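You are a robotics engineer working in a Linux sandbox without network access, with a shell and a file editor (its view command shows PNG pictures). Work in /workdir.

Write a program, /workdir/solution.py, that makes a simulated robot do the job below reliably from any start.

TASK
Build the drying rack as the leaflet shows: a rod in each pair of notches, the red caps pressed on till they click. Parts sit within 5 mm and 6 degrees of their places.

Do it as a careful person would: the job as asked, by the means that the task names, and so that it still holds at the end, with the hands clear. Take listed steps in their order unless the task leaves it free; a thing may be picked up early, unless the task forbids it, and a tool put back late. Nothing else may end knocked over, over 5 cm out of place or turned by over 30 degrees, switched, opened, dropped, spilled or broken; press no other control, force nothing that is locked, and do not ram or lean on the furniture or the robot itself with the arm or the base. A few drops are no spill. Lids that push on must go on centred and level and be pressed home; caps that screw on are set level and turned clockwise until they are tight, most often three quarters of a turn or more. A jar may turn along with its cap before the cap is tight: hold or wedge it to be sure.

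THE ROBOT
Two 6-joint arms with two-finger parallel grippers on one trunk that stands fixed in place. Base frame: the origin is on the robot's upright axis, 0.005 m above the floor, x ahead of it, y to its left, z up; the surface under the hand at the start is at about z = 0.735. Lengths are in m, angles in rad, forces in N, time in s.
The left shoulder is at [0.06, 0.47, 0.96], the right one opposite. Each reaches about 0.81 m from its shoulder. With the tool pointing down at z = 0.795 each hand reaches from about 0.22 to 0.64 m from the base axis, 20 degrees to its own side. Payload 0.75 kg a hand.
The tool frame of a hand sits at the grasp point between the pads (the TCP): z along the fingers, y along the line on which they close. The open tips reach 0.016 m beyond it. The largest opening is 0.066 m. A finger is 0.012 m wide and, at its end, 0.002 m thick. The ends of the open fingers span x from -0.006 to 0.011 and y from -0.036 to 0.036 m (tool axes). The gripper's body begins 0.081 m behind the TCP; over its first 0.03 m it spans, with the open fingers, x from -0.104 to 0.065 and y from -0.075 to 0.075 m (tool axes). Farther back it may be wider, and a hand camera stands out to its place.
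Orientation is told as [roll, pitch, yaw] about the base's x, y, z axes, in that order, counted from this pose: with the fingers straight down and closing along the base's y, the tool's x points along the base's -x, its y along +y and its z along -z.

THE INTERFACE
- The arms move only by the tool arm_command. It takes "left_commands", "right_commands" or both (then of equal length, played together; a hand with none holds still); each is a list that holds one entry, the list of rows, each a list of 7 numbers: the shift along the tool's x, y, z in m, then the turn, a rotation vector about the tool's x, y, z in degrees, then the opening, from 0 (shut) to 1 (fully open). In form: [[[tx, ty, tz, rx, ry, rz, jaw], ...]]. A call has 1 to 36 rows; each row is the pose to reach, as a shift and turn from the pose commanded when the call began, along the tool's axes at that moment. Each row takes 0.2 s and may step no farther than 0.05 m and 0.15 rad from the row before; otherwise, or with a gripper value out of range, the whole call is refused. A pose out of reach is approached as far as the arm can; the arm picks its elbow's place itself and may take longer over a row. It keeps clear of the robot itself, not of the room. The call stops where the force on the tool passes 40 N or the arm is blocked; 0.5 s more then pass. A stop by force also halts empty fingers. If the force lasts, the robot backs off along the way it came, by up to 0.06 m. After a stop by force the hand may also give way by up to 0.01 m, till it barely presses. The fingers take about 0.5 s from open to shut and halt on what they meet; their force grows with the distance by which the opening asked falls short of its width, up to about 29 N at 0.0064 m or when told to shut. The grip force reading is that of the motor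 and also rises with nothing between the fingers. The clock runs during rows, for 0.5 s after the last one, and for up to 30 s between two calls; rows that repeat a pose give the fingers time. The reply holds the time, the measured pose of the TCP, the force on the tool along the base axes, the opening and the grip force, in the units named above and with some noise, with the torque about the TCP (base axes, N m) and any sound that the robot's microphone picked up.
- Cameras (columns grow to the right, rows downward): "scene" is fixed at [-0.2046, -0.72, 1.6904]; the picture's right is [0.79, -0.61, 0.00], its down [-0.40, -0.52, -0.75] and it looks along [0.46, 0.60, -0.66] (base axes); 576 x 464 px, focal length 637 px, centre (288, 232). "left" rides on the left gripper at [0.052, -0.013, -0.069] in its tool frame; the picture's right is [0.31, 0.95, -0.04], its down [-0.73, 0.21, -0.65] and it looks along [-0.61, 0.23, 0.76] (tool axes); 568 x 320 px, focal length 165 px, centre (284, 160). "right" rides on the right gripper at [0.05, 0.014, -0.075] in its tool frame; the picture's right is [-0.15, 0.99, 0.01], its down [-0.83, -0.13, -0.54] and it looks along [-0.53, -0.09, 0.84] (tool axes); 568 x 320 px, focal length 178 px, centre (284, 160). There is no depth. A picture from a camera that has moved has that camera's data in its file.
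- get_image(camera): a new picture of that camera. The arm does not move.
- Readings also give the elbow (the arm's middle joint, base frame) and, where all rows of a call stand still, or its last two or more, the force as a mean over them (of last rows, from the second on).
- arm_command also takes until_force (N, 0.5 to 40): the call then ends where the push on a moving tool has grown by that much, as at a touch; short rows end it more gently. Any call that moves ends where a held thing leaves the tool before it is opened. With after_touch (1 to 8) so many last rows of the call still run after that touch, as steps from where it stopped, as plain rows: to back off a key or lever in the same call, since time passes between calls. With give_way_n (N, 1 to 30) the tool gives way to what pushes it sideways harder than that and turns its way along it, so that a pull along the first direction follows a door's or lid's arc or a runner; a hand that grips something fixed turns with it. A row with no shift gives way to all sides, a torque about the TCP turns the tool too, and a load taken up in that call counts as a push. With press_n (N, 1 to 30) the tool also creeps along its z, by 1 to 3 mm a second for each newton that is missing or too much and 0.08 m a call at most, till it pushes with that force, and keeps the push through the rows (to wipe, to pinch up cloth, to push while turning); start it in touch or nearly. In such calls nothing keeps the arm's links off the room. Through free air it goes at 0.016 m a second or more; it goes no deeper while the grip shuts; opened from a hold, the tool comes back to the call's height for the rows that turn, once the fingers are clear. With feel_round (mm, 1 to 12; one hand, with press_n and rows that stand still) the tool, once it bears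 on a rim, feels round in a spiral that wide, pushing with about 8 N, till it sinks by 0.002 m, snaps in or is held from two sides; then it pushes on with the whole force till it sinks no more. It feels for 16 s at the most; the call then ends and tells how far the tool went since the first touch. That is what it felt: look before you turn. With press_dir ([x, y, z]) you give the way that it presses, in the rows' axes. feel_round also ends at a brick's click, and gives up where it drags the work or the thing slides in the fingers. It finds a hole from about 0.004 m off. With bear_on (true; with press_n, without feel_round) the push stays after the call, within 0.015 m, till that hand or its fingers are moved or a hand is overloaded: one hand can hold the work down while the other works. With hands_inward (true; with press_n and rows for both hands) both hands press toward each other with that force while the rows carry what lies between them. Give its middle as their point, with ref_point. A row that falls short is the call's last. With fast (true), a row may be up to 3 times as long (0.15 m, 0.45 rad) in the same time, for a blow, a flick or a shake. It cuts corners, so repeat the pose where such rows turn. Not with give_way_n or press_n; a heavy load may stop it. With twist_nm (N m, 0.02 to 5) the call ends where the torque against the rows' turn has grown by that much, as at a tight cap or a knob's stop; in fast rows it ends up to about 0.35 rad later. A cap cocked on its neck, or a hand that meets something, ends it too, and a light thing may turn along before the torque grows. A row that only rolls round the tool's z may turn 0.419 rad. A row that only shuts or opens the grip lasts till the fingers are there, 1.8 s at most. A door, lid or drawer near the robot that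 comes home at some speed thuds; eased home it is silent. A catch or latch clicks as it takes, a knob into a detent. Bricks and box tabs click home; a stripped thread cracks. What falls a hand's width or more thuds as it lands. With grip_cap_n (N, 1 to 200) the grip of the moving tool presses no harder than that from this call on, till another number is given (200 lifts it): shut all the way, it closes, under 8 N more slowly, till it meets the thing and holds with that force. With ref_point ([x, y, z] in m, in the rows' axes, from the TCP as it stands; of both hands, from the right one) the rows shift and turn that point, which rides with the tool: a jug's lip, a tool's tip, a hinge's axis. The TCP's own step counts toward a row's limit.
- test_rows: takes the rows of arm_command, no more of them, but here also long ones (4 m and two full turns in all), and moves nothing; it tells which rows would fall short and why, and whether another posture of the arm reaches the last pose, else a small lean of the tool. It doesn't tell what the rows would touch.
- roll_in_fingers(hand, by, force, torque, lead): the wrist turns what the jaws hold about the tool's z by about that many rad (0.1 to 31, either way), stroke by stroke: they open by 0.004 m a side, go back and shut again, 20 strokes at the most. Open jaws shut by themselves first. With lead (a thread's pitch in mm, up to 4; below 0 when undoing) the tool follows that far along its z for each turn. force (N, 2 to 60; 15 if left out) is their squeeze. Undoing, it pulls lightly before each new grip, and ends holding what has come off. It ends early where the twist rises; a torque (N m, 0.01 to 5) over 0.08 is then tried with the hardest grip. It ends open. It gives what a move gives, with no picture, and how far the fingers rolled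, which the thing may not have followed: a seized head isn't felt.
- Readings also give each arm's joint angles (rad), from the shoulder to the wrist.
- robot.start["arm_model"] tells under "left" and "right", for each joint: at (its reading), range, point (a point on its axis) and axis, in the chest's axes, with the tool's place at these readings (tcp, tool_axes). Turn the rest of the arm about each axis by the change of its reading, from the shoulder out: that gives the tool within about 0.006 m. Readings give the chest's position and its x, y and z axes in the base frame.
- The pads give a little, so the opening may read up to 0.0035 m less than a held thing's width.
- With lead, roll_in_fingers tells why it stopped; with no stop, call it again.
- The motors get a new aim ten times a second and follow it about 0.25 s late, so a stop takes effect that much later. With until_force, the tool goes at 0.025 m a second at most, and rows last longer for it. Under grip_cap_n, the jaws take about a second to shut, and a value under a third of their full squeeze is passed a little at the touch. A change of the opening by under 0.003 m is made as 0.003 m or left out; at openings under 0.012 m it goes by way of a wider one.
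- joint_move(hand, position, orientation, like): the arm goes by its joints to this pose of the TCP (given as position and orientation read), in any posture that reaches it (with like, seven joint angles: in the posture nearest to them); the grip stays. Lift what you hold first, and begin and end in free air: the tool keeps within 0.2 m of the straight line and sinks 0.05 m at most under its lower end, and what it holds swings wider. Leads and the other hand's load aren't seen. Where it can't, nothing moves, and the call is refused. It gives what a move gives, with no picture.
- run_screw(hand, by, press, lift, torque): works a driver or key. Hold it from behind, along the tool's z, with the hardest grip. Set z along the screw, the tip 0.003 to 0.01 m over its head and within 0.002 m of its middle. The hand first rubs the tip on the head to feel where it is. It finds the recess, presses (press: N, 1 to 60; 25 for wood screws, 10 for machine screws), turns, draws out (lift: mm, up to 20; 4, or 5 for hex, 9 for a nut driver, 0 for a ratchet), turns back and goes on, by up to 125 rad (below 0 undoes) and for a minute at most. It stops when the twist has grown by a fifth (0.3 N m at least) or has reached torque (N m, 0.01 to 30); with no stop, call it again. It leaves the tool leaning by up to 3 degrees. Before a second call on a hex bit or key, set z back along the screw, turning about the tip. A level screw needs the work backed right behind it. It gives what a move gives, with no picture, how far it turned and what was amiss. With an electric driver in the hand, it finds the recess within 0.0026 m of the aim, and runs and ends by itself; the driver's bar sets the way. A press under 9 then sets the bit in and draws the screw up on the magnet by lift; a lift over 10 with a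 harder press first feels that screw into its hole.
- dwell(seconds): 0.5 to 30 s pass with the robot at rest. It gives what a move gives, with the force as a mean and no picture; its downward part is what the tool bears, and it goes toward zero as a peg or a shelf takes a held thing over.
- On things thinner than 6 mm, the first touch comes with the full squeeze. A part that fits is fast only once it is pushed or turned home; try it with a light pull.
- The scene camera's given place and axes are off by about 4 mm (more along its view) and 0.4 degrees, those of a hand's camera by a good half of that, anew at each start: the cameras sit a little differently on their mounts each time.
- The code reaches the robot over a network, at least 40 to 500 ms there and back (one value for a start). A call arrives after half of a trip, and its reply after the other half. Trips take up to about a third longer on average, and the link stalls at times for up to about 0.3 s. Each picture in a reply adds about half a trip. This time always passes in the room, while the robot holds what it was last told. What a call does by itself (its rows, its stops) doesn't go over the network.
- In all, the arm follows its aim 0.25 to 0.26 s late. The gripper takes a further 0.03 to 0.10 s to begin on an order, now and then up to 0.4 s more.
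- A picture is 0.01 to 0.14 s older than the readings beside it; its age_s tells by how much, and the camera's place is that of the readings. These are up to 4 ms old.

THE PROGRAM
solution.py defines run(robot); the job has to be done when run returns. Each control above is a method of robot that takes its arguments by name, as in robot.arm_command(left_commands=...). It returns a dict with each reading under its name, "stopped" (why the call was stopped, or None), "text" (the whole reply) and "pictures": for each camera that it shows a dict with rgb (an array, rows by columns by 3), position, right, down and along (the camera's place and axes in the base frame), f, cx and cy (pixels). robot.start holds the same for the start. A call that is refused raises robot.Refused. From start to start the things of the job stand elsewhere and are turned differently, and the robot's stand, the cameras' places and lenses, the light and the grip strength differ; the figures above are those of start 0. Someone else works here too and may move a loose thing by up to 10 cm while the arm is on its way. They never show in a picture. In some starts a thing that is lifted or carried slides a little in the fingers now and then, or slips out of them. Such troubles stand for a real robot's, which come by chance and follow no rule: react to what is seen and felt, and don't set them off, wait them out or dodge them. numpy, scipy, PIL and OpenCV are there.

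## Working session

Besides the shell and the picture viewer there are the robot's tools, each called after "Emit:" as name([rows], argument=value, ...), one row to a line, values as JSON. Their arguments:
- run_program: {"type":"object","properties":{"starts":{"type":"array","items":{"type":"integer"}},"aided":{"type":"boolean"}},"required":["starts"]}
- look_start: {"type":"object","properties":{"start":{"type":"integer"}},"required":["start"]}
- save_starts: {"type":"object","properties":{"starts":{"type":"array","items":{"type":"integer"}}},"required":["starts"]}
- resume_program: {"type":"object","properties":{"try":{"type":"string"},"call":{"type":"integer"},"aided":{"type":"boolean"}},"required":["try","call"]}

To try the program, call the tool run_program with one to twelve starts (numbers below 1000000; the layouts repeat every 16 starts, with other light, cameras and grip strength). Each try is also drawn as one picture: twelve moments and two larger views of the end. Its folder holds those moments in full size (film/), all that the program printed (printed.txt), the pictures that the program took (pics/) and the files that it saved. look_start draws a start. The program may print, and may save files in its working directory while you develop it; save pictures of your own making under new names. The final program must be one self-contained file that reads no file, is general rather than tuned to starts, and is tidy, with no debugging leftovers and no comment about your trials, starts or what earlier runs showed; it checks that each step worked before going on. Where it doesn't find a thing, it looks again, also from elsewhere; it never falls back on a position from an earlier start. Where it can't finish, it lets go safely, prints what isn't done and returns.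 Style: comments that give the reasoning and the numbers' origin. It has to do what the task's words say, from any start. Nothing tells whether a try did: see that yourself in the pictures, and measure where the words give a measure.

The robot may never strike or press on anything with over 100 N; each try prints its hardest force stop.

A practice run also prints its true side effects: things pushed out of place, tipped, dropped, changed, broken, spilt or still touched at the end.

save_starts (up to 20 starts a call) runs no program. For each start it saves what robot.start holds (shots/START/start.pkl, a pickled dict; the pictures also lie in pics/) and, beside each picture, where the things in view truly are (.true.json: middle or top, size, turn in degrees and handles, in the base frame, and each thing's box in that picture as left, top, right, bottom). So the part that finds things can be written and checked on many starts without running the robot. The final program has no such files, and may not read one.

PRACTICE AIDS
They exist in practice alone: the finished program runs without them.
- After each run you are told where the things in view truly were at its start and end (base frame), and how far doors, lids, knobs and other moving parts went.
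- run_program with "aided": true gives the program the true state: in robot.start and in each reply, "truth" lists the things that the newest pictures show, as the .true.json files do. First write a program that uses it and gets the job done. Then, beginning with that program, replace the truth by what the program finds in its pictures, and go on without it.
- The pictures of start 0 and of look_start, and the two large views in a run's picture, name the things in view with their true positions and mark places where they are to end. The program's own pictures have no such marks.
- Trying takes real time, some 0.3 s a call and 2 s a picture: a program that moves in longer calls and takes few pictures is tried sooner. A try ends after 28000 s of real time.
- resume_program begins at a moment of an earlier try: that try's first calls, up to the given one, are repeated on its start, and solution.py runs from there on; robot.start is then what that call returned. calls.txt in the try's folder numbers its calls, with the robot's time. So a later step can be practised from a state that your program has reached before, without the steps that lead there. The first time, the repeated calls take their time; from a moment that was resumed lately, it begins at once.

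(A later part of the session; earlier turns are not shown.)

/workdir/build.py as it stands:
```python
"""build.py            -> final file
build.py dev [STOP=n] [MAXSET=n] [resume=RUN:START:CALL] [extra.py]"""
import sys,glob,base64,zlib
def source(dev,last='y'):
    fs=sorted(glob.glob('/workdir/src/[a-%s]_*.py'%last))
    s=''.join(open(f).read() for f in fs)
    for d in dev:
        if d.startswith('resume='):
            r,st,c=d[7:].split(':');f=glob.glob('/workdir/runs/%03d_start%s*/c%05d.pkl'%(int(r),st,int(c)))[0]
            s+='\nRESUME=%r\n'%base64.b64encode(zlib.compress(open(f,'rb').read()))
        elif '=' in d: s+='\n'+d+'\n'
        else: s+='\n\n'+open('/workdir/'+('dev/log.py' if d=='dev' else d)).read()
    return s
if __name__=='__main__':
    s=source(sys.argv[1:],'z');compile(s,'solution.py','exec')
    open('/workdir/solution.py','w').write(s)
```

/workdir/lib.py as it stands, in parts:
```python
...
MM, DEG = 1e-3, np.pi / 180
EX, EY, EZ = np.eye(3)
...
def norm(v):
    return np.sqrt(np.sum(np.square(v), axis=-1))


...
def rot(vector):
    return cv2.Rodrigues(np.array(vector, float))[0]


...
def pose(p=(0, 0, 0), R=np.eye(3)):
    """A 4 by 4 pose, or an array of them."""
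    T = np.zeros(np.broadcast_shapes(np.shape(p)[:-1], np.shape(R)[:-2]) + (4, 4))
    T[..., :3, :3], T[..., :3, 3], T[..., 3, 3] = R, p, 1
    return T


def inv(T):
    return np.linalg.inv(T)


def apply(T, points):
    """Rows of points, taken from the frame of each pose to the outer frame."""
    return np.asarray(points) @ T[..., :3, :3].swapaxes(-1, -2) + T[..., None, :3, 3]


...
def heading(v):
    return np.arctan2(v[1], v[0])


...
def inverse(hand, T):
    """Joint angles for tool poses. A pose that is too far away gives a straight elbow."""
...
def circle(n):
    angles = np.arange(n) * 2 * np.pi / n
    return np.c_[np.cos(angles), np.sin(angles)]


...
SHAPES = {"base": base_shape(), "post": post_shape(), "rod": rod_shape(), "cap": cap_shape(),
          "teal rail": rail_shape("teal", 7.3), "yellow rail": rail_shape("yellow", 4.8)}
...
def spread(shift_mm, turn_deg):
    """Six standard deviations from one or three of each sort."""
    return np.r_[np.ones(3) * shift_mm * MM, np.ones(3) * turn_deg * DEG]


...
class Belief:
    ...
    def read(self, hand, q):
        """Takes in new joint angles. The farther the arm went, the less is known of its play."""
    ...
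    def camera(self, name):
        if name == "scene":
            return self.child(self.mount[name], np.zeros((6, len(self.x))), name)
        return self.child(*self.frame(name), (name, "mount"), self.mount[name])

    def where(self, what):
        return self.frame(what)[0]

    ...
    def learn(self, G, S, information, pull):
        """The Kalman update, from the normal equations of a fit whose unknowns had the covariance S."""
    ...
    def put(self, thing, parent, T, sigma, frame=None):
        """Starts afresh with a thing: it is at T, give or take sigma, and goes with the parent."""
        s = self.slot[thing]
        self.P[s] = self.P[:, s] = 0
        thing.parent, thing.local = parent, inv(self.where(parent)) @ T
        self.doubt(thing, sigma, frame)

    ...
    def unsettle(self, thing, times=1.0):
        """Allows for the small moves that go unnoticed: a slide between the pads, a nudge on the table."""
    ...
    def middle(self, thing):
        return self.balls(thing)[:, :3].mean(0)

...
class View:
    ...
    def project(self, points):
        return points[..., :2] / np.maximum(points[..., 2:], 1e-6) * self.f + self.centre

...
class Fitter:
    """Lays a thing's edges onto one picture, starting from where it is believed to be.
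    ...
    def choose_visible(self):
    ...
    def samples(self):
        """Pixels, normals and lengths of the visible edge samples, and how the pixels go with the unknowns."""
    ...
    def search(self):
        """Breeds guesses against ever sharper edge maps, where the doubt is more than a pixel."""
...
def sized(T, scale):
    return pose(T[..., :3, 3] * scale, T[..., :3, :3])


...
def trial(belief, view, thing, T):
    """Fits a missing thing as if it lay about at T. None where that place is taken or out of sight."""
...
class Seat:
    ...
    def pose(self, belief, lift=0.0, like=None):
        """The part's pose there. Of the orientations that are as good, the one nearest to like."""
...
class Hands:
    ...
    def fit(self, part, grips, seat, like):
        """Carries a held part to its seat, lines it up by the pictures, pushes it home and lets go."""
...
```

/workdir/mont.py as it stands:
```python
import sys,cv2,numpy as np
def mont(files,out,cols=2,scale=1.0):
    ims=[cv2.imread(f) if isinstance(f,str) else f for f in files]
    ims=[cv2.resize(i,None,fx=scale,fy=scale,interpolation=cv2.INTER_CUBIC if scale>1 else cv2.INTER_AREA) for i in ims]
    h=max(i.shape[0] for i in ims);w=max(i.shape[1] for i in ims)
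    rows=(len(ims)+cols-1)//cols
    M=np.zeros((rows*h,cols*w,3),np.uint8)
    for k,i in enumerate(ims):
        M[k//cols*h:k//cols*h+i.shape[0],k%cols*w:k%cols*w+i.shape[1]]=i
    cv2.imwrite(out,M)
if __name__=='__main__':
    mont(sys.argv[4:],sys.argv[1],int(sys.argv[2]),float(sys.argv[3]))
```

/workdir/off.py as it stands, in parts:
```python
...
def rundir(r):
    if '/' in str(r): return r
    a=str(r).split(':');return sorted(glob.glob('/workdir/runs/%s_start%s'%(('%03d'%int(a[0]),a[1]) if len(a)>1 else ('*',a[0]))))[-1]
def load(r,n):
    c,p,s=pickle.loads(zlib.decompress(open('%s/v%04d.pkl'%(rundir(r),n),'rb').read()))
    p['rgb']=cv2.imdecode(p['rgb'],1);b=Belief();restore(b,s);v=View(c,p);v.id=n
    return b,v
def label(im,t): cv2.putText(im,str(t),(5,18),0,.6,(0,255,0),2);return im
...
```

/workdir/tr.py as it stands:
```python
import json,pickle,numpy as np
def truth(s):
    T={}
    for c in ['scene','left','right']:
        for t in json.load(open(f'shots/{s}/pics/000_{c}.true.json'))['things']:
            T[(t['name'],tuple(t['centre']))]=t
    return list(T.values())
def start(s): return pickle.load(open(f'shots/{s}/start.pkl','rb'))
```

View /workdir/tmp/a.png

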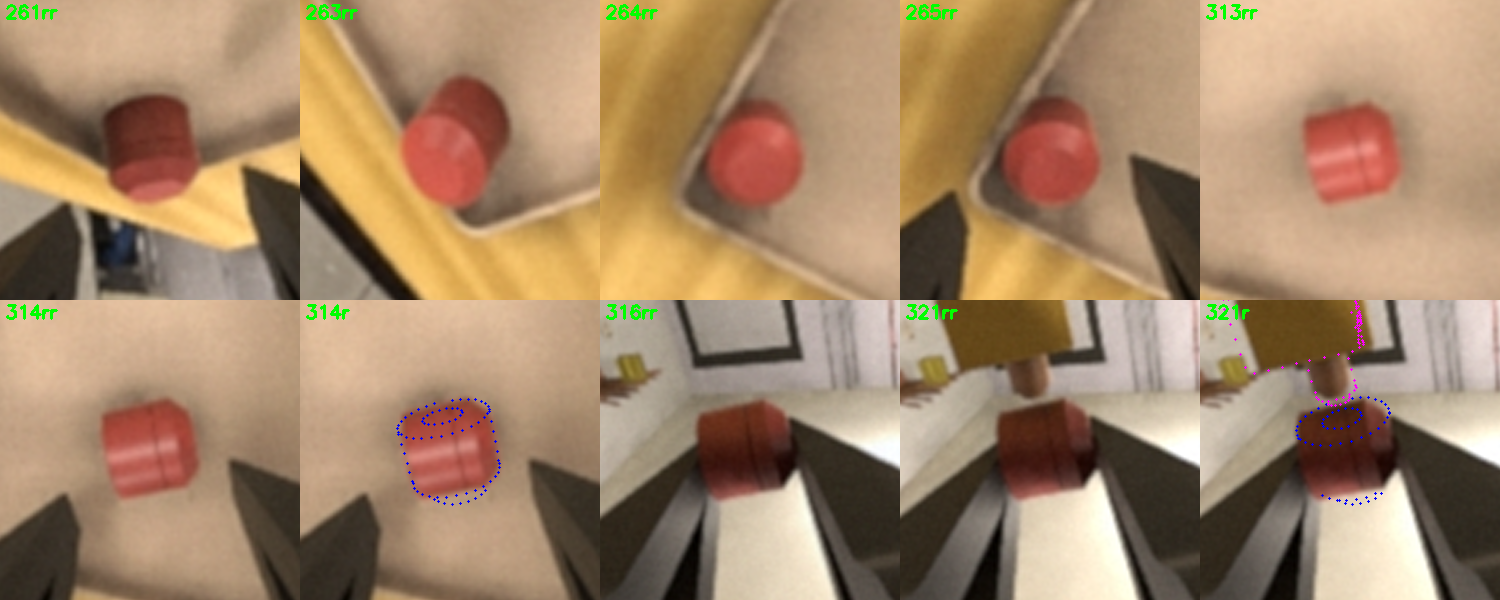

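```bash
cd /workdir && cat > t_stat.py <<'EOF'
import glob,re,collections,numpy as np,sys
W=dict(post=14,rod=12,cap=22,teal=22,yell=22)
sup=collections.defaultdict(list);op=collections.defaultdict(list);hs=collections.defaultdict(list);F=collections.defaultdict(list)
for f in sorted(glob.glob('runs/01[4569]_*/log.txt')+glob.glob('runs/02*/log.txt')):
    cur=None;sc=1;last='';fit=None
    for l in open(f):
        if m:=re.search(r'scale ([\d.]+)',l): sc=float(m[1])
        if m:=re.search(r'TAKE (\w+) ([a-z]+)(\d+) (.*)',l): cur=m;fit=None
        if m:=re.search(r'FIT (\w+) ([a-z]+)(\d+)',l): fit=m
        if 'SETBACK' in l or 'SEAT' in l: cur=fit=None
        tag=f[5:-8]+l[:6]
        if fit and (m:=re.search(r'see v\d+ %s .*%s%s ([\d.-]+)/'%(fit[1],fit[2],fit[3]),l)): hs[fit[2]].append((float(m[1]),tag));fit=None
        if cur:
            if m:=re.search(r'%s%s ([\d.-]+)/'%(cur[2],cur[3]),l): sup[cur[2]].append((float(m[1]),tag))
            if 'step' in l: last=l
            if m:=re.search(r'took o([\d.]+)',l):
                fz=float(re.search(r'F \[\S+ \S+ (\S+)\]',last)[1])
                op[cur[2]].append((round(float(m[1])-W[cur[2]]*sc,1),tag,cur[4][:13],fz));F[cur[2]].append(fz);cur=None
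for name,d in(('take support',sup),('in hand',hs),('opening',op)):
    print(name)
    for k,v in d.items():
        v=sorted(x for x in v if x[0]>.1 or name=='opening');print(' ',k,len(v),np.percentile([x[0] for x in v],[1,5,25,50,75,99]).round(2),v[:7] if k=='cap' else '')
print({k:np.percentile(v,[50,90,95,99]).round(0) for k,v in F.items()})
EOF
python t_stat.py; grep -h "held thing left\|has left" runs/01*/log.txt runs/00*/log.txt | grep SETBACK | cut -c1-110
```

```text
take support
  post 300 [0.65 0.69 0.76 0.79 0.83 0.89] 
  teal 220 [0.6  0.69 0.77 0.82 0.86 0.93] 
  rod 457 [0.66 0.74 0.81 0.85 0.89 1.  ] 
  yell 194 [0.63 0.7  0.79 0.85 0.88 0.92] 
  cap 352 [0.56 0.69 0.79 0.86 0.91 0.94] [(0.37, '019_start104[1712 '), (0.46, '019_start104[1060 '), (0.47, '019_start104[1057 '), (0.55, '019_start104[1709 '), (0.57, '019_start104[1723 '), (0.6, '014_start48[ 827 '), (0.6, '019_start104[1720 ')]
in hand
  post 124 [0.46 0.54 0.65 0.72 0.81 0.97] 
  teal 62 [0.5  0.53 0.66 0.72 0.77 0.93] 
  rod 217 [0.7  0.75 0.86 0.91 0.95 1.  ] 
  yell 60 [0.63 0.65 0.71 0.74 0.79 0.87] 
  cap 159 [0.29 0.52 0.66 0.74 0.8  0.92] [(0.22, '019_start104[1069 '), (0.27, '019_start104[1486 '), (0.3, '019_start104[1619 '), (0.31, '019_start104[1653 '), (0.32, '019_start104[1665 '), (0.32, '019_start104[1682 '), (0.51, '014_start61[ 996 ')]
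opening
  post 146 [-1.9 -1.7 -1.6 -1.6 -1.5 -1.3] 
  teal 102 [-1.2 -1.1 -1.  -0.9 -0.7 -0.5] 
  rod 227 [-1.7 -1.7 -1.5 -1.5 -1.4 -1.3] 
  yell 91 [-1.2  -1.1  -0.9  -0.7  -0.65 -0.47] 
  cap 153 [-2.7 -1.6 -1.5 -1.2 -1.1 -0.8] [(-3.5, '019_start104[ 836 ', 'at[ 0  0 15] ', 15.7), (-2.7, '019_start104[1064 ', 'at[ 0  0 14] ', -1.3), (-2.7, '019_start104[1728 ', 'at[ 0  0 14] ', -0.7), (-1.8, '014_start52[1097 ', 'at[ 0  0 10] ', 1.2), (-1.6, '014_start52[1038 ', 'at[ 0  0 12] ', -0.6), (-1.6, '014_start61[ 851 ', 'at[ 0  0 11] ', 1.3), (-1.6, '014_start61[ 882 ', 'at[ 0  0 12] ', 0.0)]
{'post': array([0., 1., 2., 3.]), 'teal': array([0., 2., 4., 6.]), 'rod': array([0., 1., 2., 2.]), 'yell': array([0., 1., 1., 2.]), 'cap': array([ 0.,  2.,  3., 12.])}
[ 366   612] SETBACK in step the right arm stopped: stopped in row 4 (right hand): the held thing left the too
[ 778  1132] SETBACK in step the right arm stopped: stopped in row 3 (right hand): the held thing left the too
[ 839  1161] SETBACK in travel the right arm stopped: stopped in row 7 (right hand): the held thing left the t
```

```bash
cd /workdir && cat > tmp/s2.py <<'EOF'
import glob,re,numpy as np
R=[]
for f in sorted(glob.glob('runs/01[4569]_*/log.txt')):
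    cur=None;sc=1;last=''
    for l in open(f):
        if m:=re.search(r'scale ([\d.]+)',l): sc=float(m[1])
        if m:=re.search(r'TAKE (\w+) cap(\d+) at\[ *\S+ +\S+ +(\S+)\] z\[(.*?)\]',l): cur=m
        if 'SETBACK' in l and cur: print(f[5:-8],cur[3],cur[4],l[12:70].strip(),last[17:90].strip())
        if 'SETBACK' in l or 'SEAT' in l: cur=None
        if cur:
            if 'step' in l and 'push' not in l: last=l
            if m:=re.search(r'took o([\d.]+)',l):
                z=np.array(cur[4].split(),float);c=abs(z[2])/np.linalg.norm(z);s=np.sqrt(1-c*c)
                offz=float(re.search(r'off \[\S+ \S+ (\S+)',last)[1]);h=float(re.search(r' z([\d.]+)',last)[1])
                if h<60: R.append((round(15.5*sc-(float(cur[3])-offz-6.5*(c+s)),1),round(np.degrees(np.arcsin(s))),round(float(m[1])-22*sc,1),float(re.search(r'F \[\S+ \S+ (\S+)\]',last)[1])))
                cur=None
print(len(R),[tuple(map(float,r)) for r in sorted(R)[:22]])
EOF
python tmp/s2.py
```

```text
014_start53 10  0.1 -0.1 -1.  SETBACK in take the fingers don't get round the cap step r z31.9 off [-2.3 1.6 -5.0 0.1 0.6 0.0]  F [-5.9 -0.3 15.2] o34.7
014_start53 11  0.3 -0.  -1.  SETBACK in take the fingers don't get round the cap step r z33.3 off [-3.5 2.1 -6.8 0.3 0.9 0.0]  F [-6.2 -0.3 17.6] o34.6
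014_start53 10 -0.  -0.1 -1.  SETBACK in take the fingers don't get round the cap step r z32.2 off [-3.9 -1.3 -4.7 0.2 0.9 -0.1]  F [1.7 0.2 14.7] o34.7
014_start53 11  0.4 -0.  -0.9 SETBACK in take the fingers don't get round the cap step r z33.8 off [-3.7 4.0 -7.3 -0.0 1.0 0.2]  F [-5.0 -2.6 19.9] o34.2
014_start53 10  0.  0. -1. SETBACK in take the fingers don't get round the cap step r z31.6 off [-2.3 0.2 -5.5 0.1 0.5 0.2]  F [-6.9 1.3 17.3] o34.2
014_start53 10  0.  -0.1 -1.  SETBACK in take the fingers don't get round the cap step r z32.6 off [-2.8 0.0 -5.3 0.2 0.8 -0.1]  F [-3.1 0.9 18.6] o34.9
014_start61 11  0.3 -0.6 -0.8 SETBACK in take the fingers don't get round the cap step r z24.4 off [0.6 -3.6 -0.3 0.2 0.0 -0.6]  F [4.0 2.4 2.4] o34.3
015_start65 13  0.3 -0.6 -0.8 SETBACK in take the fingers don't get round the cap step r z21.9 off [-0.1 -3.0 -0.4 0.1 0.2 -0.3]  F [2.9 2.8 2.8] o34.8
015_start65 11  0.1 -0.1 -1.  SETBACK in step something is in the way of the right hand step r z27.2 off [-1.6 -1.4 -6.0 0.1 0.2 0.1]  F [-5.3 -0.4 8.7] o35.2
015_start65 15 -0.  0. -1. SETBACK in take the fingers don't get round the cap step r z26.9 off [-3.3 0.6 -0.9 -0.0 0.6 -0.0]  F [3.0 -0.2 -0.4] o35.0
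015_start69 11 -0.1 -0.1 -1.  SETBACK in step something is in the way of the right hand step r z48.8 off [-0.2 -0.0 0.9 -0.1 0.4 -0.2]  F [3.8 -1.2 -0.9] o35.2
015_start72 11 -0.1 -0.1 -1.  SETBACK in step something is in the way of the right hand step r z49.9 off [0.7 -0.1 -0.1 0.0 -0.1 0.0]  F [-1.6 -0.2 0.0] o34.0
015_start72 12  0.3 -0.6 -0.8 SETBACK in step something is in the way of the right hand step r z43.5 off [0.7 -0.5 0.9 -0.2 -0.1 0.3]  F [-0.3 0.3 -1.3] o33.8
015_start74 11 -0.2 -0.1 -1.  SETBACK in take the fingers don't get round the cap step r z29.3 off [-3.2 -1.8 -4.4 -0.0 0.4 -0.1]  F [0.4 1.3 6.0] o35.0
015_start74 13  0.2 -0.6 -0.8 SETBACK in take the fingers don't get round the cap step r z31.6 off [-2.4 -0.8 -5.9 -0.1 0.7 -0.0]  F [-5.4 0.0 10.3] o34.7
015_start78 14 -0.6 -0.3 -0.8 SETBACK in step something is in the way of the right hand step r z44.7 off [0.8 -0.1 0.3 -0.1 -0.1 -0.2]  F [0.9 0.1 -0.5] o36.0
016_start86 11  0.1  0.2 -1.  SETBACK in step the right arm stopped: stopped in row 3 ( step r z47.6 off [0.5 -0.1 0.2 -0.1 -0.2 -0.1]  F [0.4 0.5 0.4] o33.8
016_start89 16  0.7  0.2 -0.7 SETBACK in take the cap isn't where it was seen step r z25.6 off [-0.2 0.1 0.7 -0.1 0.1 -0.0]  F [2.8 2.3 -2.2] o33.6
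016_start91 12  0.3  0.6 -0.8 SETBACK in take the cap isn't where it was seen step r z24.9 off [-0.4 -0.3 0.5 0.0 0.1 -0.1]  F [-1.6 -0.3 -0.3] o34.1
016_start93 13  0.3 -0.6 -0.8 SETBACK in take the fingers don't get round the cap step r z25.8 off [1.0 -3.0 0.4 0.3 -0.1 -0.7]  F [5.8 2.7 -0.2] o34.8
019_start102 11 -0. -0. -1. SETBACK in step something is in the way of the right hand step r z33.5 off [1.6 0.3 0.4 -0.0 -0.0 0.4]  F [0.6 1.0 0.5] o34.1
019_start102 14  0.5  0.5 -0.8 SETBACK in step something is in the way of the right hand step r z33.5 off [-0.3 2.0 -0.8 -0.3 0.1 0.2]  F [0.4 -1.7 5.8] o34.3
019_start104 14 -0.3 -0.6 -0.8 SETBACK in take the fingers haven't closed on the cap alo step r z26.2 off [0.1 0.6 0.6 -0.1 -0.1 0.2]  F [2.0 0.3 1.1] o34.0
019_start104 13 -0.4  0.1 -0.9 SETBACK in take the cap isn't where it was seen step r z50.5 off [-0.2 0.6 0.0 -0.0 -0.1 -0.0]  F [0.3 0.2 1.1] o34.0
019_start110 14 -0.4  0.2 -0.9 SETBACK in step something is in the way of the right hand step r z35.1 off [1.1 1.0 -0.1 -0.1 -0.1 0.1]  F [0.4 0.9 1.0] o36.0
019_start96 14  0.2 -0.6 -0.8 SETBACK in take the cap isn't where it was seen step l z219.3 off [0.2 0.2 -0.7 0.1 -0.0 -0.1]  F [-1.4 1.5 0.5] o33.8
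111 [(4.6, 13.0, -1.2, 5.7), (5.4, 0.0, -3.5, 15.7), (5.8, 0.0, -1.0, 0.6), (6.1, 0.0, -1.2, 13.9), (6.3, 40.0, -1.5, 4.8), (6.3, 46.0, -1.2, 0.9), (6.9, 0.0, -1.5, -0.9), (7.2, 46.0, -1.3, 3.2), (7.6, 17.0, -1.3, 0.5), (7.8, 26.0, -1.5, 1.2), (8.4, 40.0, -1.2, -0.8), (8.4, 90.0, -2.7, -1.3), (8.5, 38.0, -1.5, 0.7), (8.5, 46.0, -1.3, -0.6), (9.2, 37.0, -1.5, 0.2), (9.4, 37.0, -1.2, 0.3), (9.5, 26.0, -1.1, 1.1), (9.5, 37.0, -1.6, 1.0), (9.5, 40.0, -0.9, 1.8), (9.5, 45.0, -1.1, 0.3), (9.6, 37.0, -1.3, 1.2), (9.6, 38.0, -1.2, 1.3)]
```

```bash
cd /workdir && cat > t_rim.py <<'EOF'
from off import *
import re
ims=[]
for run in sys.argv[1:]:
    log=open(rundir(run)+'/log.txt').read()
    j,b0=None,None
    seen=set()
    for m in re.finditer(r'find v(\d+) cap (cap.*)',log):
        n=int(m[1])
        for c in re.findall(r'cap(\d)\[',m[2]):
            if c in seen: continue
            seen.add(c)
            b,_=load(run,n+1);_,v=load(run,n);b.read(v.camera,inverse(v.camera,v.given@inv(b.mount[v.camera])))
            t=b.things[int(c)];b.unsettle(t);f=Fitter(b,v,t).run();b.learn(*f.update)
            g=np.mgrid[-45:45:180j,-45:45:180j].transpose(1,2,0)*MM
            P=np.dstack([g+b.middle(t)[:2],np.full((180,180),b.where(t)[2,3]+.009)])
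            uv=v.project(apply(inv(b.camera(v.camera)[0]),P.reshape(-1,3))).reshape(180,180,2).astype(np.float32)
            im=cv2.remap(v.rgb[:,:,::-1].copy(),uv,None,cv2.INTER_CUBIC)
            e=cv2.remap(np.sqrt(v.slopes[...,0]),uv,None,cv2.INTER_LINEAR)
            e=cv2.cvtColor((e*12).clip(0,255).astype(np.uint8),cv2.COLOR_GRAY2BGR)
            for x in(im,e): cv2.circle(x,(90,90),41,(0,255,0),1)
            ims.append(np.vstack([im,e]))
mont(ims,'tmp/a.png',8)
EOF
OMP_NUM_THREADS=1 python t_rim.py 19:104 19:102 19:110 19:96 16:86 16:93
```

```text
(no output)
```

View /workdir/tmp/a.png

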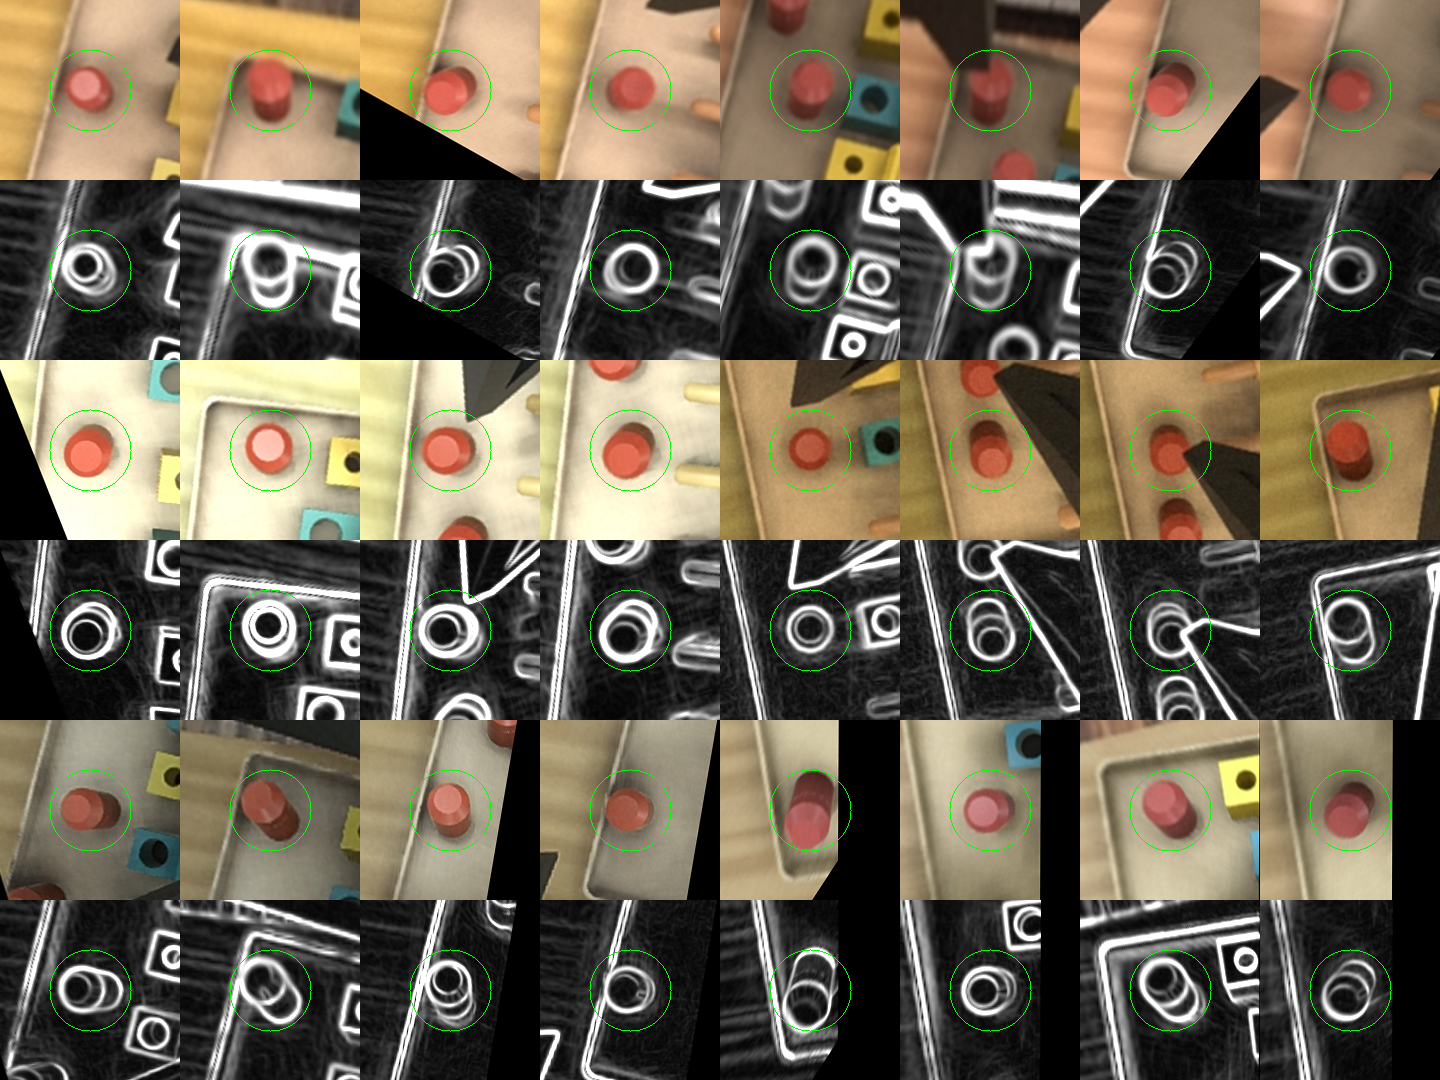

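```bash
cd /workdir && cat > t_cap2.py <<'EOF'
from off import *
run='19:104';ims=[]
b0,_=load(run,313);place=b0.middle(b0.things[6])
S=SHAPES['cap'];inverted=pose(7*MM*EZ,rot(np.pi*EX))
for n,ti in((267,6),(313,6),(314,6),(263,6),(264,6),(267,8)):
    b,v=load(run,n);t=b.things[ti];p=b.middle(t) if t.parent else place;t.parent=None
    P=pose(np.r_[p[:2],b.table+.02]);o=''
    fits=[trial(b,v,t,P@sized(T,b.scale)) for T in S.lying+S.tumbled+[inverted]]
    print(n,' '.join('%.2f@%d/%d'%(f.support,heading(f.pose[:3,2])/DEG,np.arcsin(f.pose[2,2])/DEG) if f else '-' for f in fits))
    f=max(filter(None,fits),key=merit);b.put(t,'table',f.pose,spread(.1,.1))
    q=apply(inv(b.camera(v.camera)[0]),[b.middle(t)]);u=v.project(q)[0];r=.025*v.f/q[0,2];N=250;z=N/2/r
    im=cv2.warpAffine(v.rgb[:,:,::-1].copy(),np.array([[z,0,N/2-z*u[0]],[0,z,N/2-z*u[1]]]),(N,N),flags=cv2.INTER_CUBIC);raw=im.copy()
    F=Fitter(b,v,t);F.choose_visible()
    for p in (F.samples()[0]-u)*z+N/2: cv2.circle(im,(int(round(p[0])),int(round(p[1]))),1,(255,0,0),-1)
    ims.append(np.vstack([label(raw,n),im]))
mont(ims,'tmp/a.png',6)
EOF
OMP_NUM_THREADS=1 python t_cap2.py
```

```text
267 0.37@15/89 0.71@15/0 0.74@17/0 0.64@105/0 0.60@106/0 0.53@-167/0 0.51@-156/-1 0.46@-74/0 0.33@-32/0 0.39@-170/-89
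313 0.40@110/89 0.45@13/0 0.38@17/0 0.77@106/0 0.79@107/0 0.52@-162/0 0.51@-160/0 0.66@-73/0 - 0.44@-69/-89
314 0.37@154/89 0.47@12/0 - 0.76@106/0 0.77@106/0 0.42@-166/0 0.45@-160/0 0.55@-74/0 - 0.30@-35/-89
263 0.86@-85/89 0.52@0/0 0.55@18/1 0.48@90/0 - 0.59@-179/0 0.56@-161/0 0.51@-88/1 0.46@-72/0 0.79@92/-89
264 0.72@86/89 0.49@-9/0 0.49@36/0 0.51@96/0 0.50@123/0 0.54@176/-1 0.49@-150/0 0.44@-93/0 0.48@-53/0 0.73@-84/-89
267 0.84@56/89 0.64@-15/0 0.68@68/0 0.69@73/0 0.64@156/0 0.49@174/0 0.69@-110/0 0.70@-108/0 0.65@-21/0 0.82@-128/-89
```

View /workdir/tmp/a.png

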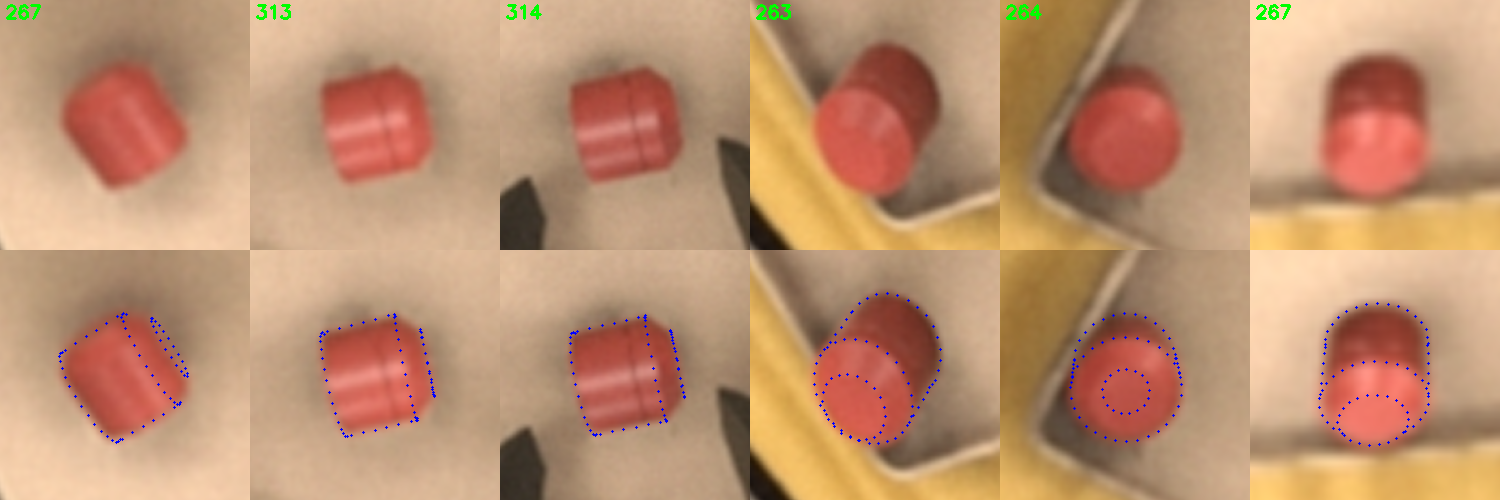

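```bash
cd /workdir && grep -n "SETBACK" runs/019_start{96,98,102,109}/log.txt | cut -c1-130; grep -n SETBACK runs/019_start104/log.txt | head -1
```

```text
runs/019_start96/log.txt:1065:[ 978  1722] SETBACK in take the cap isn't where it was seen
runs/019_start98/log.txt:358:[ 309   443] SETBACK in measure the post isn't where it should be
runs/019_start98/log.txt:419:[ 352   521] SETBACK in take the fingers don't get round the teal rail
runs/019_start98/log.txt:623:[ 536   711] SETBACK in fit the teal rail doesn't go in
runs/019_start98/log.txt:1617:[1454  1902] SETBACK in fill a rod had to be searched for
runs/019_start102/log.txt:305:[ 220   529] SETBACK in fill a post had to be searched for
runs/019_start102/log.txt:935:[ 801  1463] SETBACK in step something is in the way of the right hand
runs/019_start102/log.txt:1095:[ 952  1712] SETBACK in step something is in the way of the right hand
runs/019_start109/log.txt:500:[ 428   748] SETBACK in take the rod isn't where it was seen
626:[ 561   771] SETBACK in measure the teal rail isn't where it should be
```

```bash
cd /workdir && ./lg 19 96 962 990 'travel|scene'; echo; ./lg 19 98 284 318 'travel|step|scene' | cut -c1-150; echo; ./lg 19 98 340 440 'travel|scene' | cut -c1-130
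```

```text
962 step l z229.4 off [1.4 -.4 2.8 -.1 -.3 .1]  F [-.9 .2 -2.2] o8.9
963 step l z231.8 off [.6 -.2 .4 0 -.2 .1]  F [-1.8 -.2 -1.9] o8.9
964 see v291 left  base0 .75/248(.7,.1) cap5 .87/150(.4,.1)
966 step l z230.9 off [-.5 0 -1.5 .1 .2 -.4] push 0 F [.7 1.0 1.5] o8.9
967 step l z229.4 off [.2 .3 -1.0 .1 -.1 -.1] push 1.0 F [-.5 .4 1.4] o8.9
968 step l z226.3 off [.5 .2 .6 .1 -.1 -.2] push 2.0 F [.8 -.6 2.4] o8.9
969 step l z226.2 off [-.4 .5 -2.4 .2 .1 -.2] push 4.0 F [-1.1 .5 7.1] o8.9
970 step l z225.9 off [-1.1 .2 -2.2 .1 .3 -.1] push 8.0 F [0 -.3 12.6] o8.9
971 step l z225.5 off [-.3 .3 -2.1 .1 .1 0] push 13.0 F [-1.1 -.2 17.5] o8.9
972 TEXT arm_command  heard: snap
972 step l z224.6 off [-.1 .3 -1.6 .1 0 -.1] push 17.0 F [.3 .7 20.8] o8.9
973 step l z225.4 off [0 -.2 -.8 0 .1 0] push 0 F [.2 -.2 2.3] o8.9
974 step l z263.1 off [0 -.3 -2.7 .1 .3 0] push 0 F [.2 -.6 -1.3] o8.9
975 SEAT 13 cap [37.4 1.0 92.4] base [414.9 144.1 735.0] 106.4 scale .9382
976 TAKE right cap7 at[ 0  0 14] z[ .2 -.6 -.8] x[-.2  .7 -.6] toolz [.6 -.2 -.8]
978 see v292 right  cap7 .00/154(0,0)
978 SETBACK in take the cap isn't where it was seen
978 STOCK
982 see v294 right  cap7 .00/249(0,0)
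984 see v295 right  cap7 .00/169(0,0)
986 see v296 right  cap7 .00/184(0,0)
986 FORGET cap7
986 find v293 cap  left [1.7 1.2 .9] 1.2s
988 see v297 right  cap6 .72/84(1.3,.2)
988 find v297 cap cap7[58.3 -20.8 74.9] z[0 0 1.0] left [] .2s
988 SEEK 3 missing []
988 SEAT 13 cap [37.3 .9 92.4] base [415.0 143.7 735.1] 106.4 scale .9387
988 TAKE right cap7 at[ 0  0 13] z[ .4  .1 -.9] x[-.9 -.2 -.4] toolz [.1 .4 -.9]
990 see v298 right  cap7 .86/176(1.4,.5)

287 see v80 left  base0 .84/701(.2,0) post18 .82/457(1.6,1.0)
288 see v81 right  base0 .83/159(.3,.1) post18 .63/259(.6,.2)
288 measured post18 h [1.1] aside .7 turn .3 sd [.4 .7 .4]
293 see v82 left  base0 .85/740(.1,0) post18 .81/542(1.1,.2)
294 see v83 right  base0 .86/155(.4,.1) post18 .65/269(.6,.1)
295 measured post18 h [.9] aside .4 turn .2 sd [.3 .5 .3] 
295 recheck 0 post [51.3 8.9 75.4] base [395.5 166.2 738.3] 113.5 scale .9420
296 see v85 left  base0 .84/740(0,0) post19 .59/118(.4,.1)
297 see v86 right  base0 .88/155(.2,0)
300 see v88 left  base0 .82/817(.4,.1) post19 .79/453(.5,.1)
300 measured post19 h [.4] aside .1 turn .2 sd [.4 .4 .4] 
300 recheck 2 post [42.0 30.5 75.5] base [395.6 166.2 738.3] 113.5 scale .9420
301 see v89 left  base0 .83/814(.3,.1)
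302 see v90 right  base0 .87/155(.2,.1) post20 .78/241(.4,.2)
306 see v92 left  base0 .80/846(1.5,.2) post20 .76/589(1.2,.5)
306 measured post20 h [-.2] aside 0 turn .4 sd [.3 .4 .3] 
306 recheck 1 post [37.2 2.7 75.3] base [395.6 166.2 738.2] 113.5 scale .9422
307 see v93 left  base0 .82/863(.1,.1)
308 see v94 right  base0 .85/167(.2,0)
309 SETBACK in measure the post isn't where it should be
309 STOCK
314 see v97 left  base0 .93/676(1.0,.1) post17 .69/493(1.5,.3)
314 find v96 rod  left [1.4 1.5 1.4] 1.6s
316 see v98 left  rod9 .79/205(.9,.1) rod11 .65/833(.9,.2)
316 find v98 rod rod12[29.6 50.6 75.6] z[1.0 .2 0] left [1.1 1.0] 1.2s
318 see v99 left  rod9 .77/253(.2,0) rod11 .70/668(.2,0) rod12 .62/751(.3,0)
318 find v99 rod  left [.9 .9 .9] 1.2s

341 step l z53.7 off [1.8 -1.3 1.2 .1 0 -.2]  F [-1.8 3.7 .6] o29.6
342 step l z54.5 off [.2 1.2 .4 .1 0 -.2]  F [-2.6 4.4 1.5] o29.6
343 see v112 left  teal1 .84/1116(.6,.2)
344 step l z51.9 off [1.4 -2.8 3.3 -.8 -.3 .1]  F [3.3 -5.3 -1.1] o29.6
345 step l z56.4 off [-.2 .4 -1.2 .1 -.2 .2]  F [-.5 -.6 -1.4] o29.6
346 step l z39.6 off [.1 -2.6 -.8 .1 .2 .1]  F [-.9 2.8 .9] o29.6
347 step l z29.6 off [-.4 -.9 3.4 -.3 0 .1]  F [-1.9 3.9 1.7] o29.6
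348 step l z28.9 off [.4 -1.3 4.1 -.5 -.2 -.1]  F [1.8 -4.6 -1.9] o29.6
349 step l z28.9 off [.9 -2.8 4.1 -.9 -.4 0]  F [.9 -2.4 -1.7] o29.6
350 step l z30.1 off [.2 .4 -1.2 0 0 0] push 0 F [-1.5 2.7 -.7] o29.6
351 step l z49.7 off [.2 1.2 2.7 -.1 0 0] push 0 F [2.7 -5.3 -1.1] o29.6
352 step l z82.4 off [.7 2.8 1.0 0 -.1 0] push 0 F [2.5 -4.6 -1.8] o29.6
352 SETBACK in take the fingers don't get round the teal rail
352 STOCK
354 find v113 rod  left [1.7 1.4 1.4] 1.6s
357 see v114 left  rod12 .61/163(.7,.2) rod13 .81/499(3.4,.8)
357 find v114 rod  left [.8 .9 .8] 1.2s
359 see v115 left  rod9 1.00/300(.5,.2) rod10 .95/300(.5,.3) rod11 .99/290(.5,.2) rod12 1.00/289(.5,.2) rod13 .58/447(2.9,.4) rod1
359 find v115 rod rod15[28.2 59.6 75.7] z[1.0 .2 0] left [.9 .9 .9] 1.0s
361 see v116 left  rod9 .74/776(.4,.1) rod10 .73/196(.4,.1) rod11 .68/792(.3,.1) rod12 .65/762(.3,.1) rod13 .61/727(.9,.1) rod15 .
361 find v116 rod  left [] .5s
363 see v117 left  rod12 .68/323(.6,.1) rod13 .82/638(3.7,.2) rod15 .58/742(.7,.1)
363 find v117 rod  left [.8 .8 .7] 1.0s
365 see v118 left  rod9 .75/476(.2,.1) rod11 .66/882(.1,.1) rod12 .64/837(.1,.1) rod13 .61/790(.2,.2) rod15 .56/264(.3,.1)
365 find v118 rod  left [] .5s
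365 SEEK 3 missing ['rod']
365 SEAT 4 teal rail [44.3 5.8 83.9] base [395.4 165.8 738.3] 113.6 scale .9416
366 TAKE right teal1 at[-34   0  18] z[ .5  .  -.9] x[-.9  .  -.5] toolz [-.1 .5 -.9]
369 see v119 right  teal1 .74/924(2.3,.3)
371 step r z49.8 off [.7 1.7 2.2 .4 -.4 -.2]  F [-2.0 -1.9 .5] o29.6
372 step r z53.5 off [-1.5 -.7 -1.6 -.3 .2 .3]  F [1.3 .6 -1.7] o29.6
373 step r z53.0 off [-.8 .3 -1.1 -.1 0 .2]  F [.8 -.3 .4] o29.6
374 see v120 right  teal1 .71/803(.4,.3)
375 step r z36.4 off [2.2 .8 .7 -.2 -.1 .1]  F [-1.1 .1 1.4] o29.6
376 step r z31.8 off [1.0 0 .1 -.1 -.1 0]  F [-1.4 -1.9 1.3] o29.6
377 step r z32.1 off [-.6 -.6 -.1 .2 0 .1]  F [-.2 -.8 -.3] o29.6
378 took o20.0 grip 33.4
379 step r z55.6 off [.2 0 1.5 .1 -.1 -.4]  F [.9 .1 -1.4] o20.0
380 step r z93.2 off [-2.6 -1.4 -1.1 -.1 .4 -.3]  F [.4 .1 -2.2] o20.0
383 see v122 right  teal1 .66/641(.3,.8)
383 TAKE left teal1 at[71  0 10] z[-.7 -.  -.7] x[ .7 -.  -.7] toolz [.8 0 -.6]
385 see v123 left  teal1 .86/444(2.5,.3)
387 step l z250.1 off [-.4 .7 1.2 -.2 .2 .3]  F [-.2 1.4 1.1] o29.6
388 see v124 left  teal1 .76/508(.6,.1)
389 step l z241.2 off [1.1 -.2 .1 -.4 .2 .1]  F [-1.7 2.2 0] o29.6
390 step l z237.6 off [-1.0 .5 .1 .3 -.1 .2]  F [-.9 1.4 .4] o29.6
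391 step l z237.1 off [-.9 .8 .6 .3 -.1 .2]  F [.6 -.1 .4] o29.6
392 step l z237.1 off [.1 -1.5 .6 -.3 0 -.2]  F [-.5 -1.0 -.4] o29.6
393 took o19.6 grip 32.9
394 step r z231.8 off [.9 .1 1.5 -.1 -.4 0] push 0 F [3.0 4.1 1.4] o20.0
396 step r z244.9 off [.6 .5 -.5 -.1 -.2 .2] push 0 F [3.3 2.7 -.7] o37.7
397 step r z261.8 off [0 -.2 .6 -.1 .1 .1] push 0 F [3.2 2.3 -.5] o37.7
397 FIT left teal1
401 see v126 left  base0 .90/438(1.3,.5) post17 .75/263(.5,.7) post19 .72/187(1.9,.7) teal1 .83/295(.7,.8)
404 see v127 right  base0 .84/609(.7,.2) post17 .73/122(.9,.4) post19 .77/272(.9,.3) teal1 .74/558(1.1,.5)
404 measured teal1 h [136.0 135.2] aside 2.6 turn .4 sd [.5 .7 .5 .3 .4 .4]
405 step l z227.1 off [.2 0 .9 -.3 -.3 .1]  F [-.7 -.1 -.3] o19.6
406 see v128 left  base0 .92/543(.4,.1) post17 .65/369(.6,.2) post19 .73/143(.7,.2) teal1 .87/300(.7,.1)
407 see v129 right  base0 .83/612(.1,0) post17 .75/122(.2,0) post19 .77/270(0,0) teal1 .70/659(.6,.2)
407 measured teal1 h [109.8 109.9] aside .3 turn .3 sd [.4 .6 .4 .3 .3 .3]
408 step l z224.5 off [0 .2 -.9 0 -.1 0] push 0 F [.5 -1.0 .4] o19.6
409 step l z221.7 off [.1 -.1 -.3 .1 -.1 0] push 0 F [-.6 -.4 1.0] o19.6
410 step l z217.1 off [.1 -.7 1.3 .2 0 -.1] push 0 F [.9 1.1 -.4] o19.6
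411 step l z212.2 off [.1 -.7 1.0 -.2 -.2 -.1] push 0 F [-2.5 1.6 0] o19.6
412 step l z203.6 off [.8 .3 -.5 0 -.2 -.3] push 0 F [.5 -.3 1.2] o19.6
413 step l z201.0 off [.6 -.3 -2.1 .1 -.1 -.2] push 0 F [.1 -1.0 .5] o19.6
414 step l z198.3 off [.9 0 -.5 .1 -.1 -.1] push 0 F [.7 -1.2 .7] o19.6
415 step l z194.6 off [.8 0 .5 .1 -.2 0] push 0 F [0 -.6 -.6] o19.6
416 step l z190.7 off [.8 .2 .7 .1 -.2 0] push 0 F [.4 -.9 .8] o19.6
417 step l z185.7 off [.9 0 .4 .1 -.2 .1] push 0 F [.2 -.6 .6] o19.6
418 step l z176.2 off [.6 .6 -.2 .2 -.2 .3] push 0 F [.4 .4 1.0] o19.6
419 step l z161.0 off [.7 .5 1.0 .1 -.2 .2] push 0 F [.6 0 .5] o19.6
420 step l z145.3 off [.4 -.2 1.3 -.3 -.2 .3] push 0 F [.4 -1.0 .4] o19.6
421 step l z130.3 off [.4 0 1.0 0 0 .1] push 0 F [-.3 -.4 -.2] o19.6
422 step l z117.6 off [.4 -.7 1.3 0 0 .2] push 0 F [-.2 -.4 .7] o19.6
423 step l z117.7 off [-.7 1.1 -3.0 .1 .2 .1] push 0 F [-1.9 4.3 2.5] o19.6
424 step l z117.7 off [-.6 .5 -2.8 -.1 .4 .2] push 1.5 F [-.6 -3.1 7.7] o19.6
425 step l z117.6 off [-.6 .6 -2.3 -.2 .4 .2] push 3.0 F [-3.3 3.2 9.5] o19.6
426 step l z117.9 off [.1 0 -.3 -.2 -.2 0] push 0 F [-.8 1.2 .1] o19.6
427 see v130 left  base0 .77/1426(.8,.3) post17 .79/364(1.1,.5) teal1 .89/111(.2,0)
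428 see v131 right  base0 .81/565(.2,0) post17 .78/109(.4,.3) post19 .79/213(.2,.7) teal1 .78/606(.2,.1)
428 measured teal1 h [3.2 1.0] aside 1.4 turn .8 sd [.6 1.1 .7 .5 .5 .3]
429 step l z197.4 off [-1.4 .5 4.1 -.1 -.4 -.1] push 0 F [.4 -1.0 -2.5] o19.6
430 step l z197.2 off [.7 .6 4.3 -.5 -.1 .3]  F [.3 -.8 -2.5] o19.6
431 step l z199.9 off [.6 .7 1.5 0 0 -.1]  F [1.7 -2.4 -1.9] o19.6
432 step l z201.6 off [.2 .4 -.2 0 0 0]  F [2.0 -3.9 -2.1] o19.6
433 see v132 left  base0 .93/661(.4,.3) post17 .71/413(1.1,.2) post19 .63/125(.5,.3) teal1 .82/272(.5,.2)
434 see v133 right  base0 .83/607(.4,0) post17 .34/20(.4,0) post19 .69/232(.7,.1) teal1 .65/681(.8,.1)
437 see v134 right  base0 .89/505(1.5,.3) post17 .56/198(1.0,.3) post19 .71/334(.3,.5) teal1 .72/786(1.0,.2)
437 measured teal1 h [84.6 84.6] aside 1.5 turn .5 sd [.3 .6 .4 .3 .3 .3]
438 step l z201.4 off [-.3 -.2 .5 -.1 -.2 -.2]  F [1.2 -4.9 -1.3] o19.6
439 step l z197.3 off [-.1 -.8 .9 .3 0 -.1] push 0 F [.9 -2.7 -.5] o19.6
440 step l z194.9 off [-.5 .1 -.8 .4 .1 .1] push 0 F [-.7 2.8 -.3] o19.6
```

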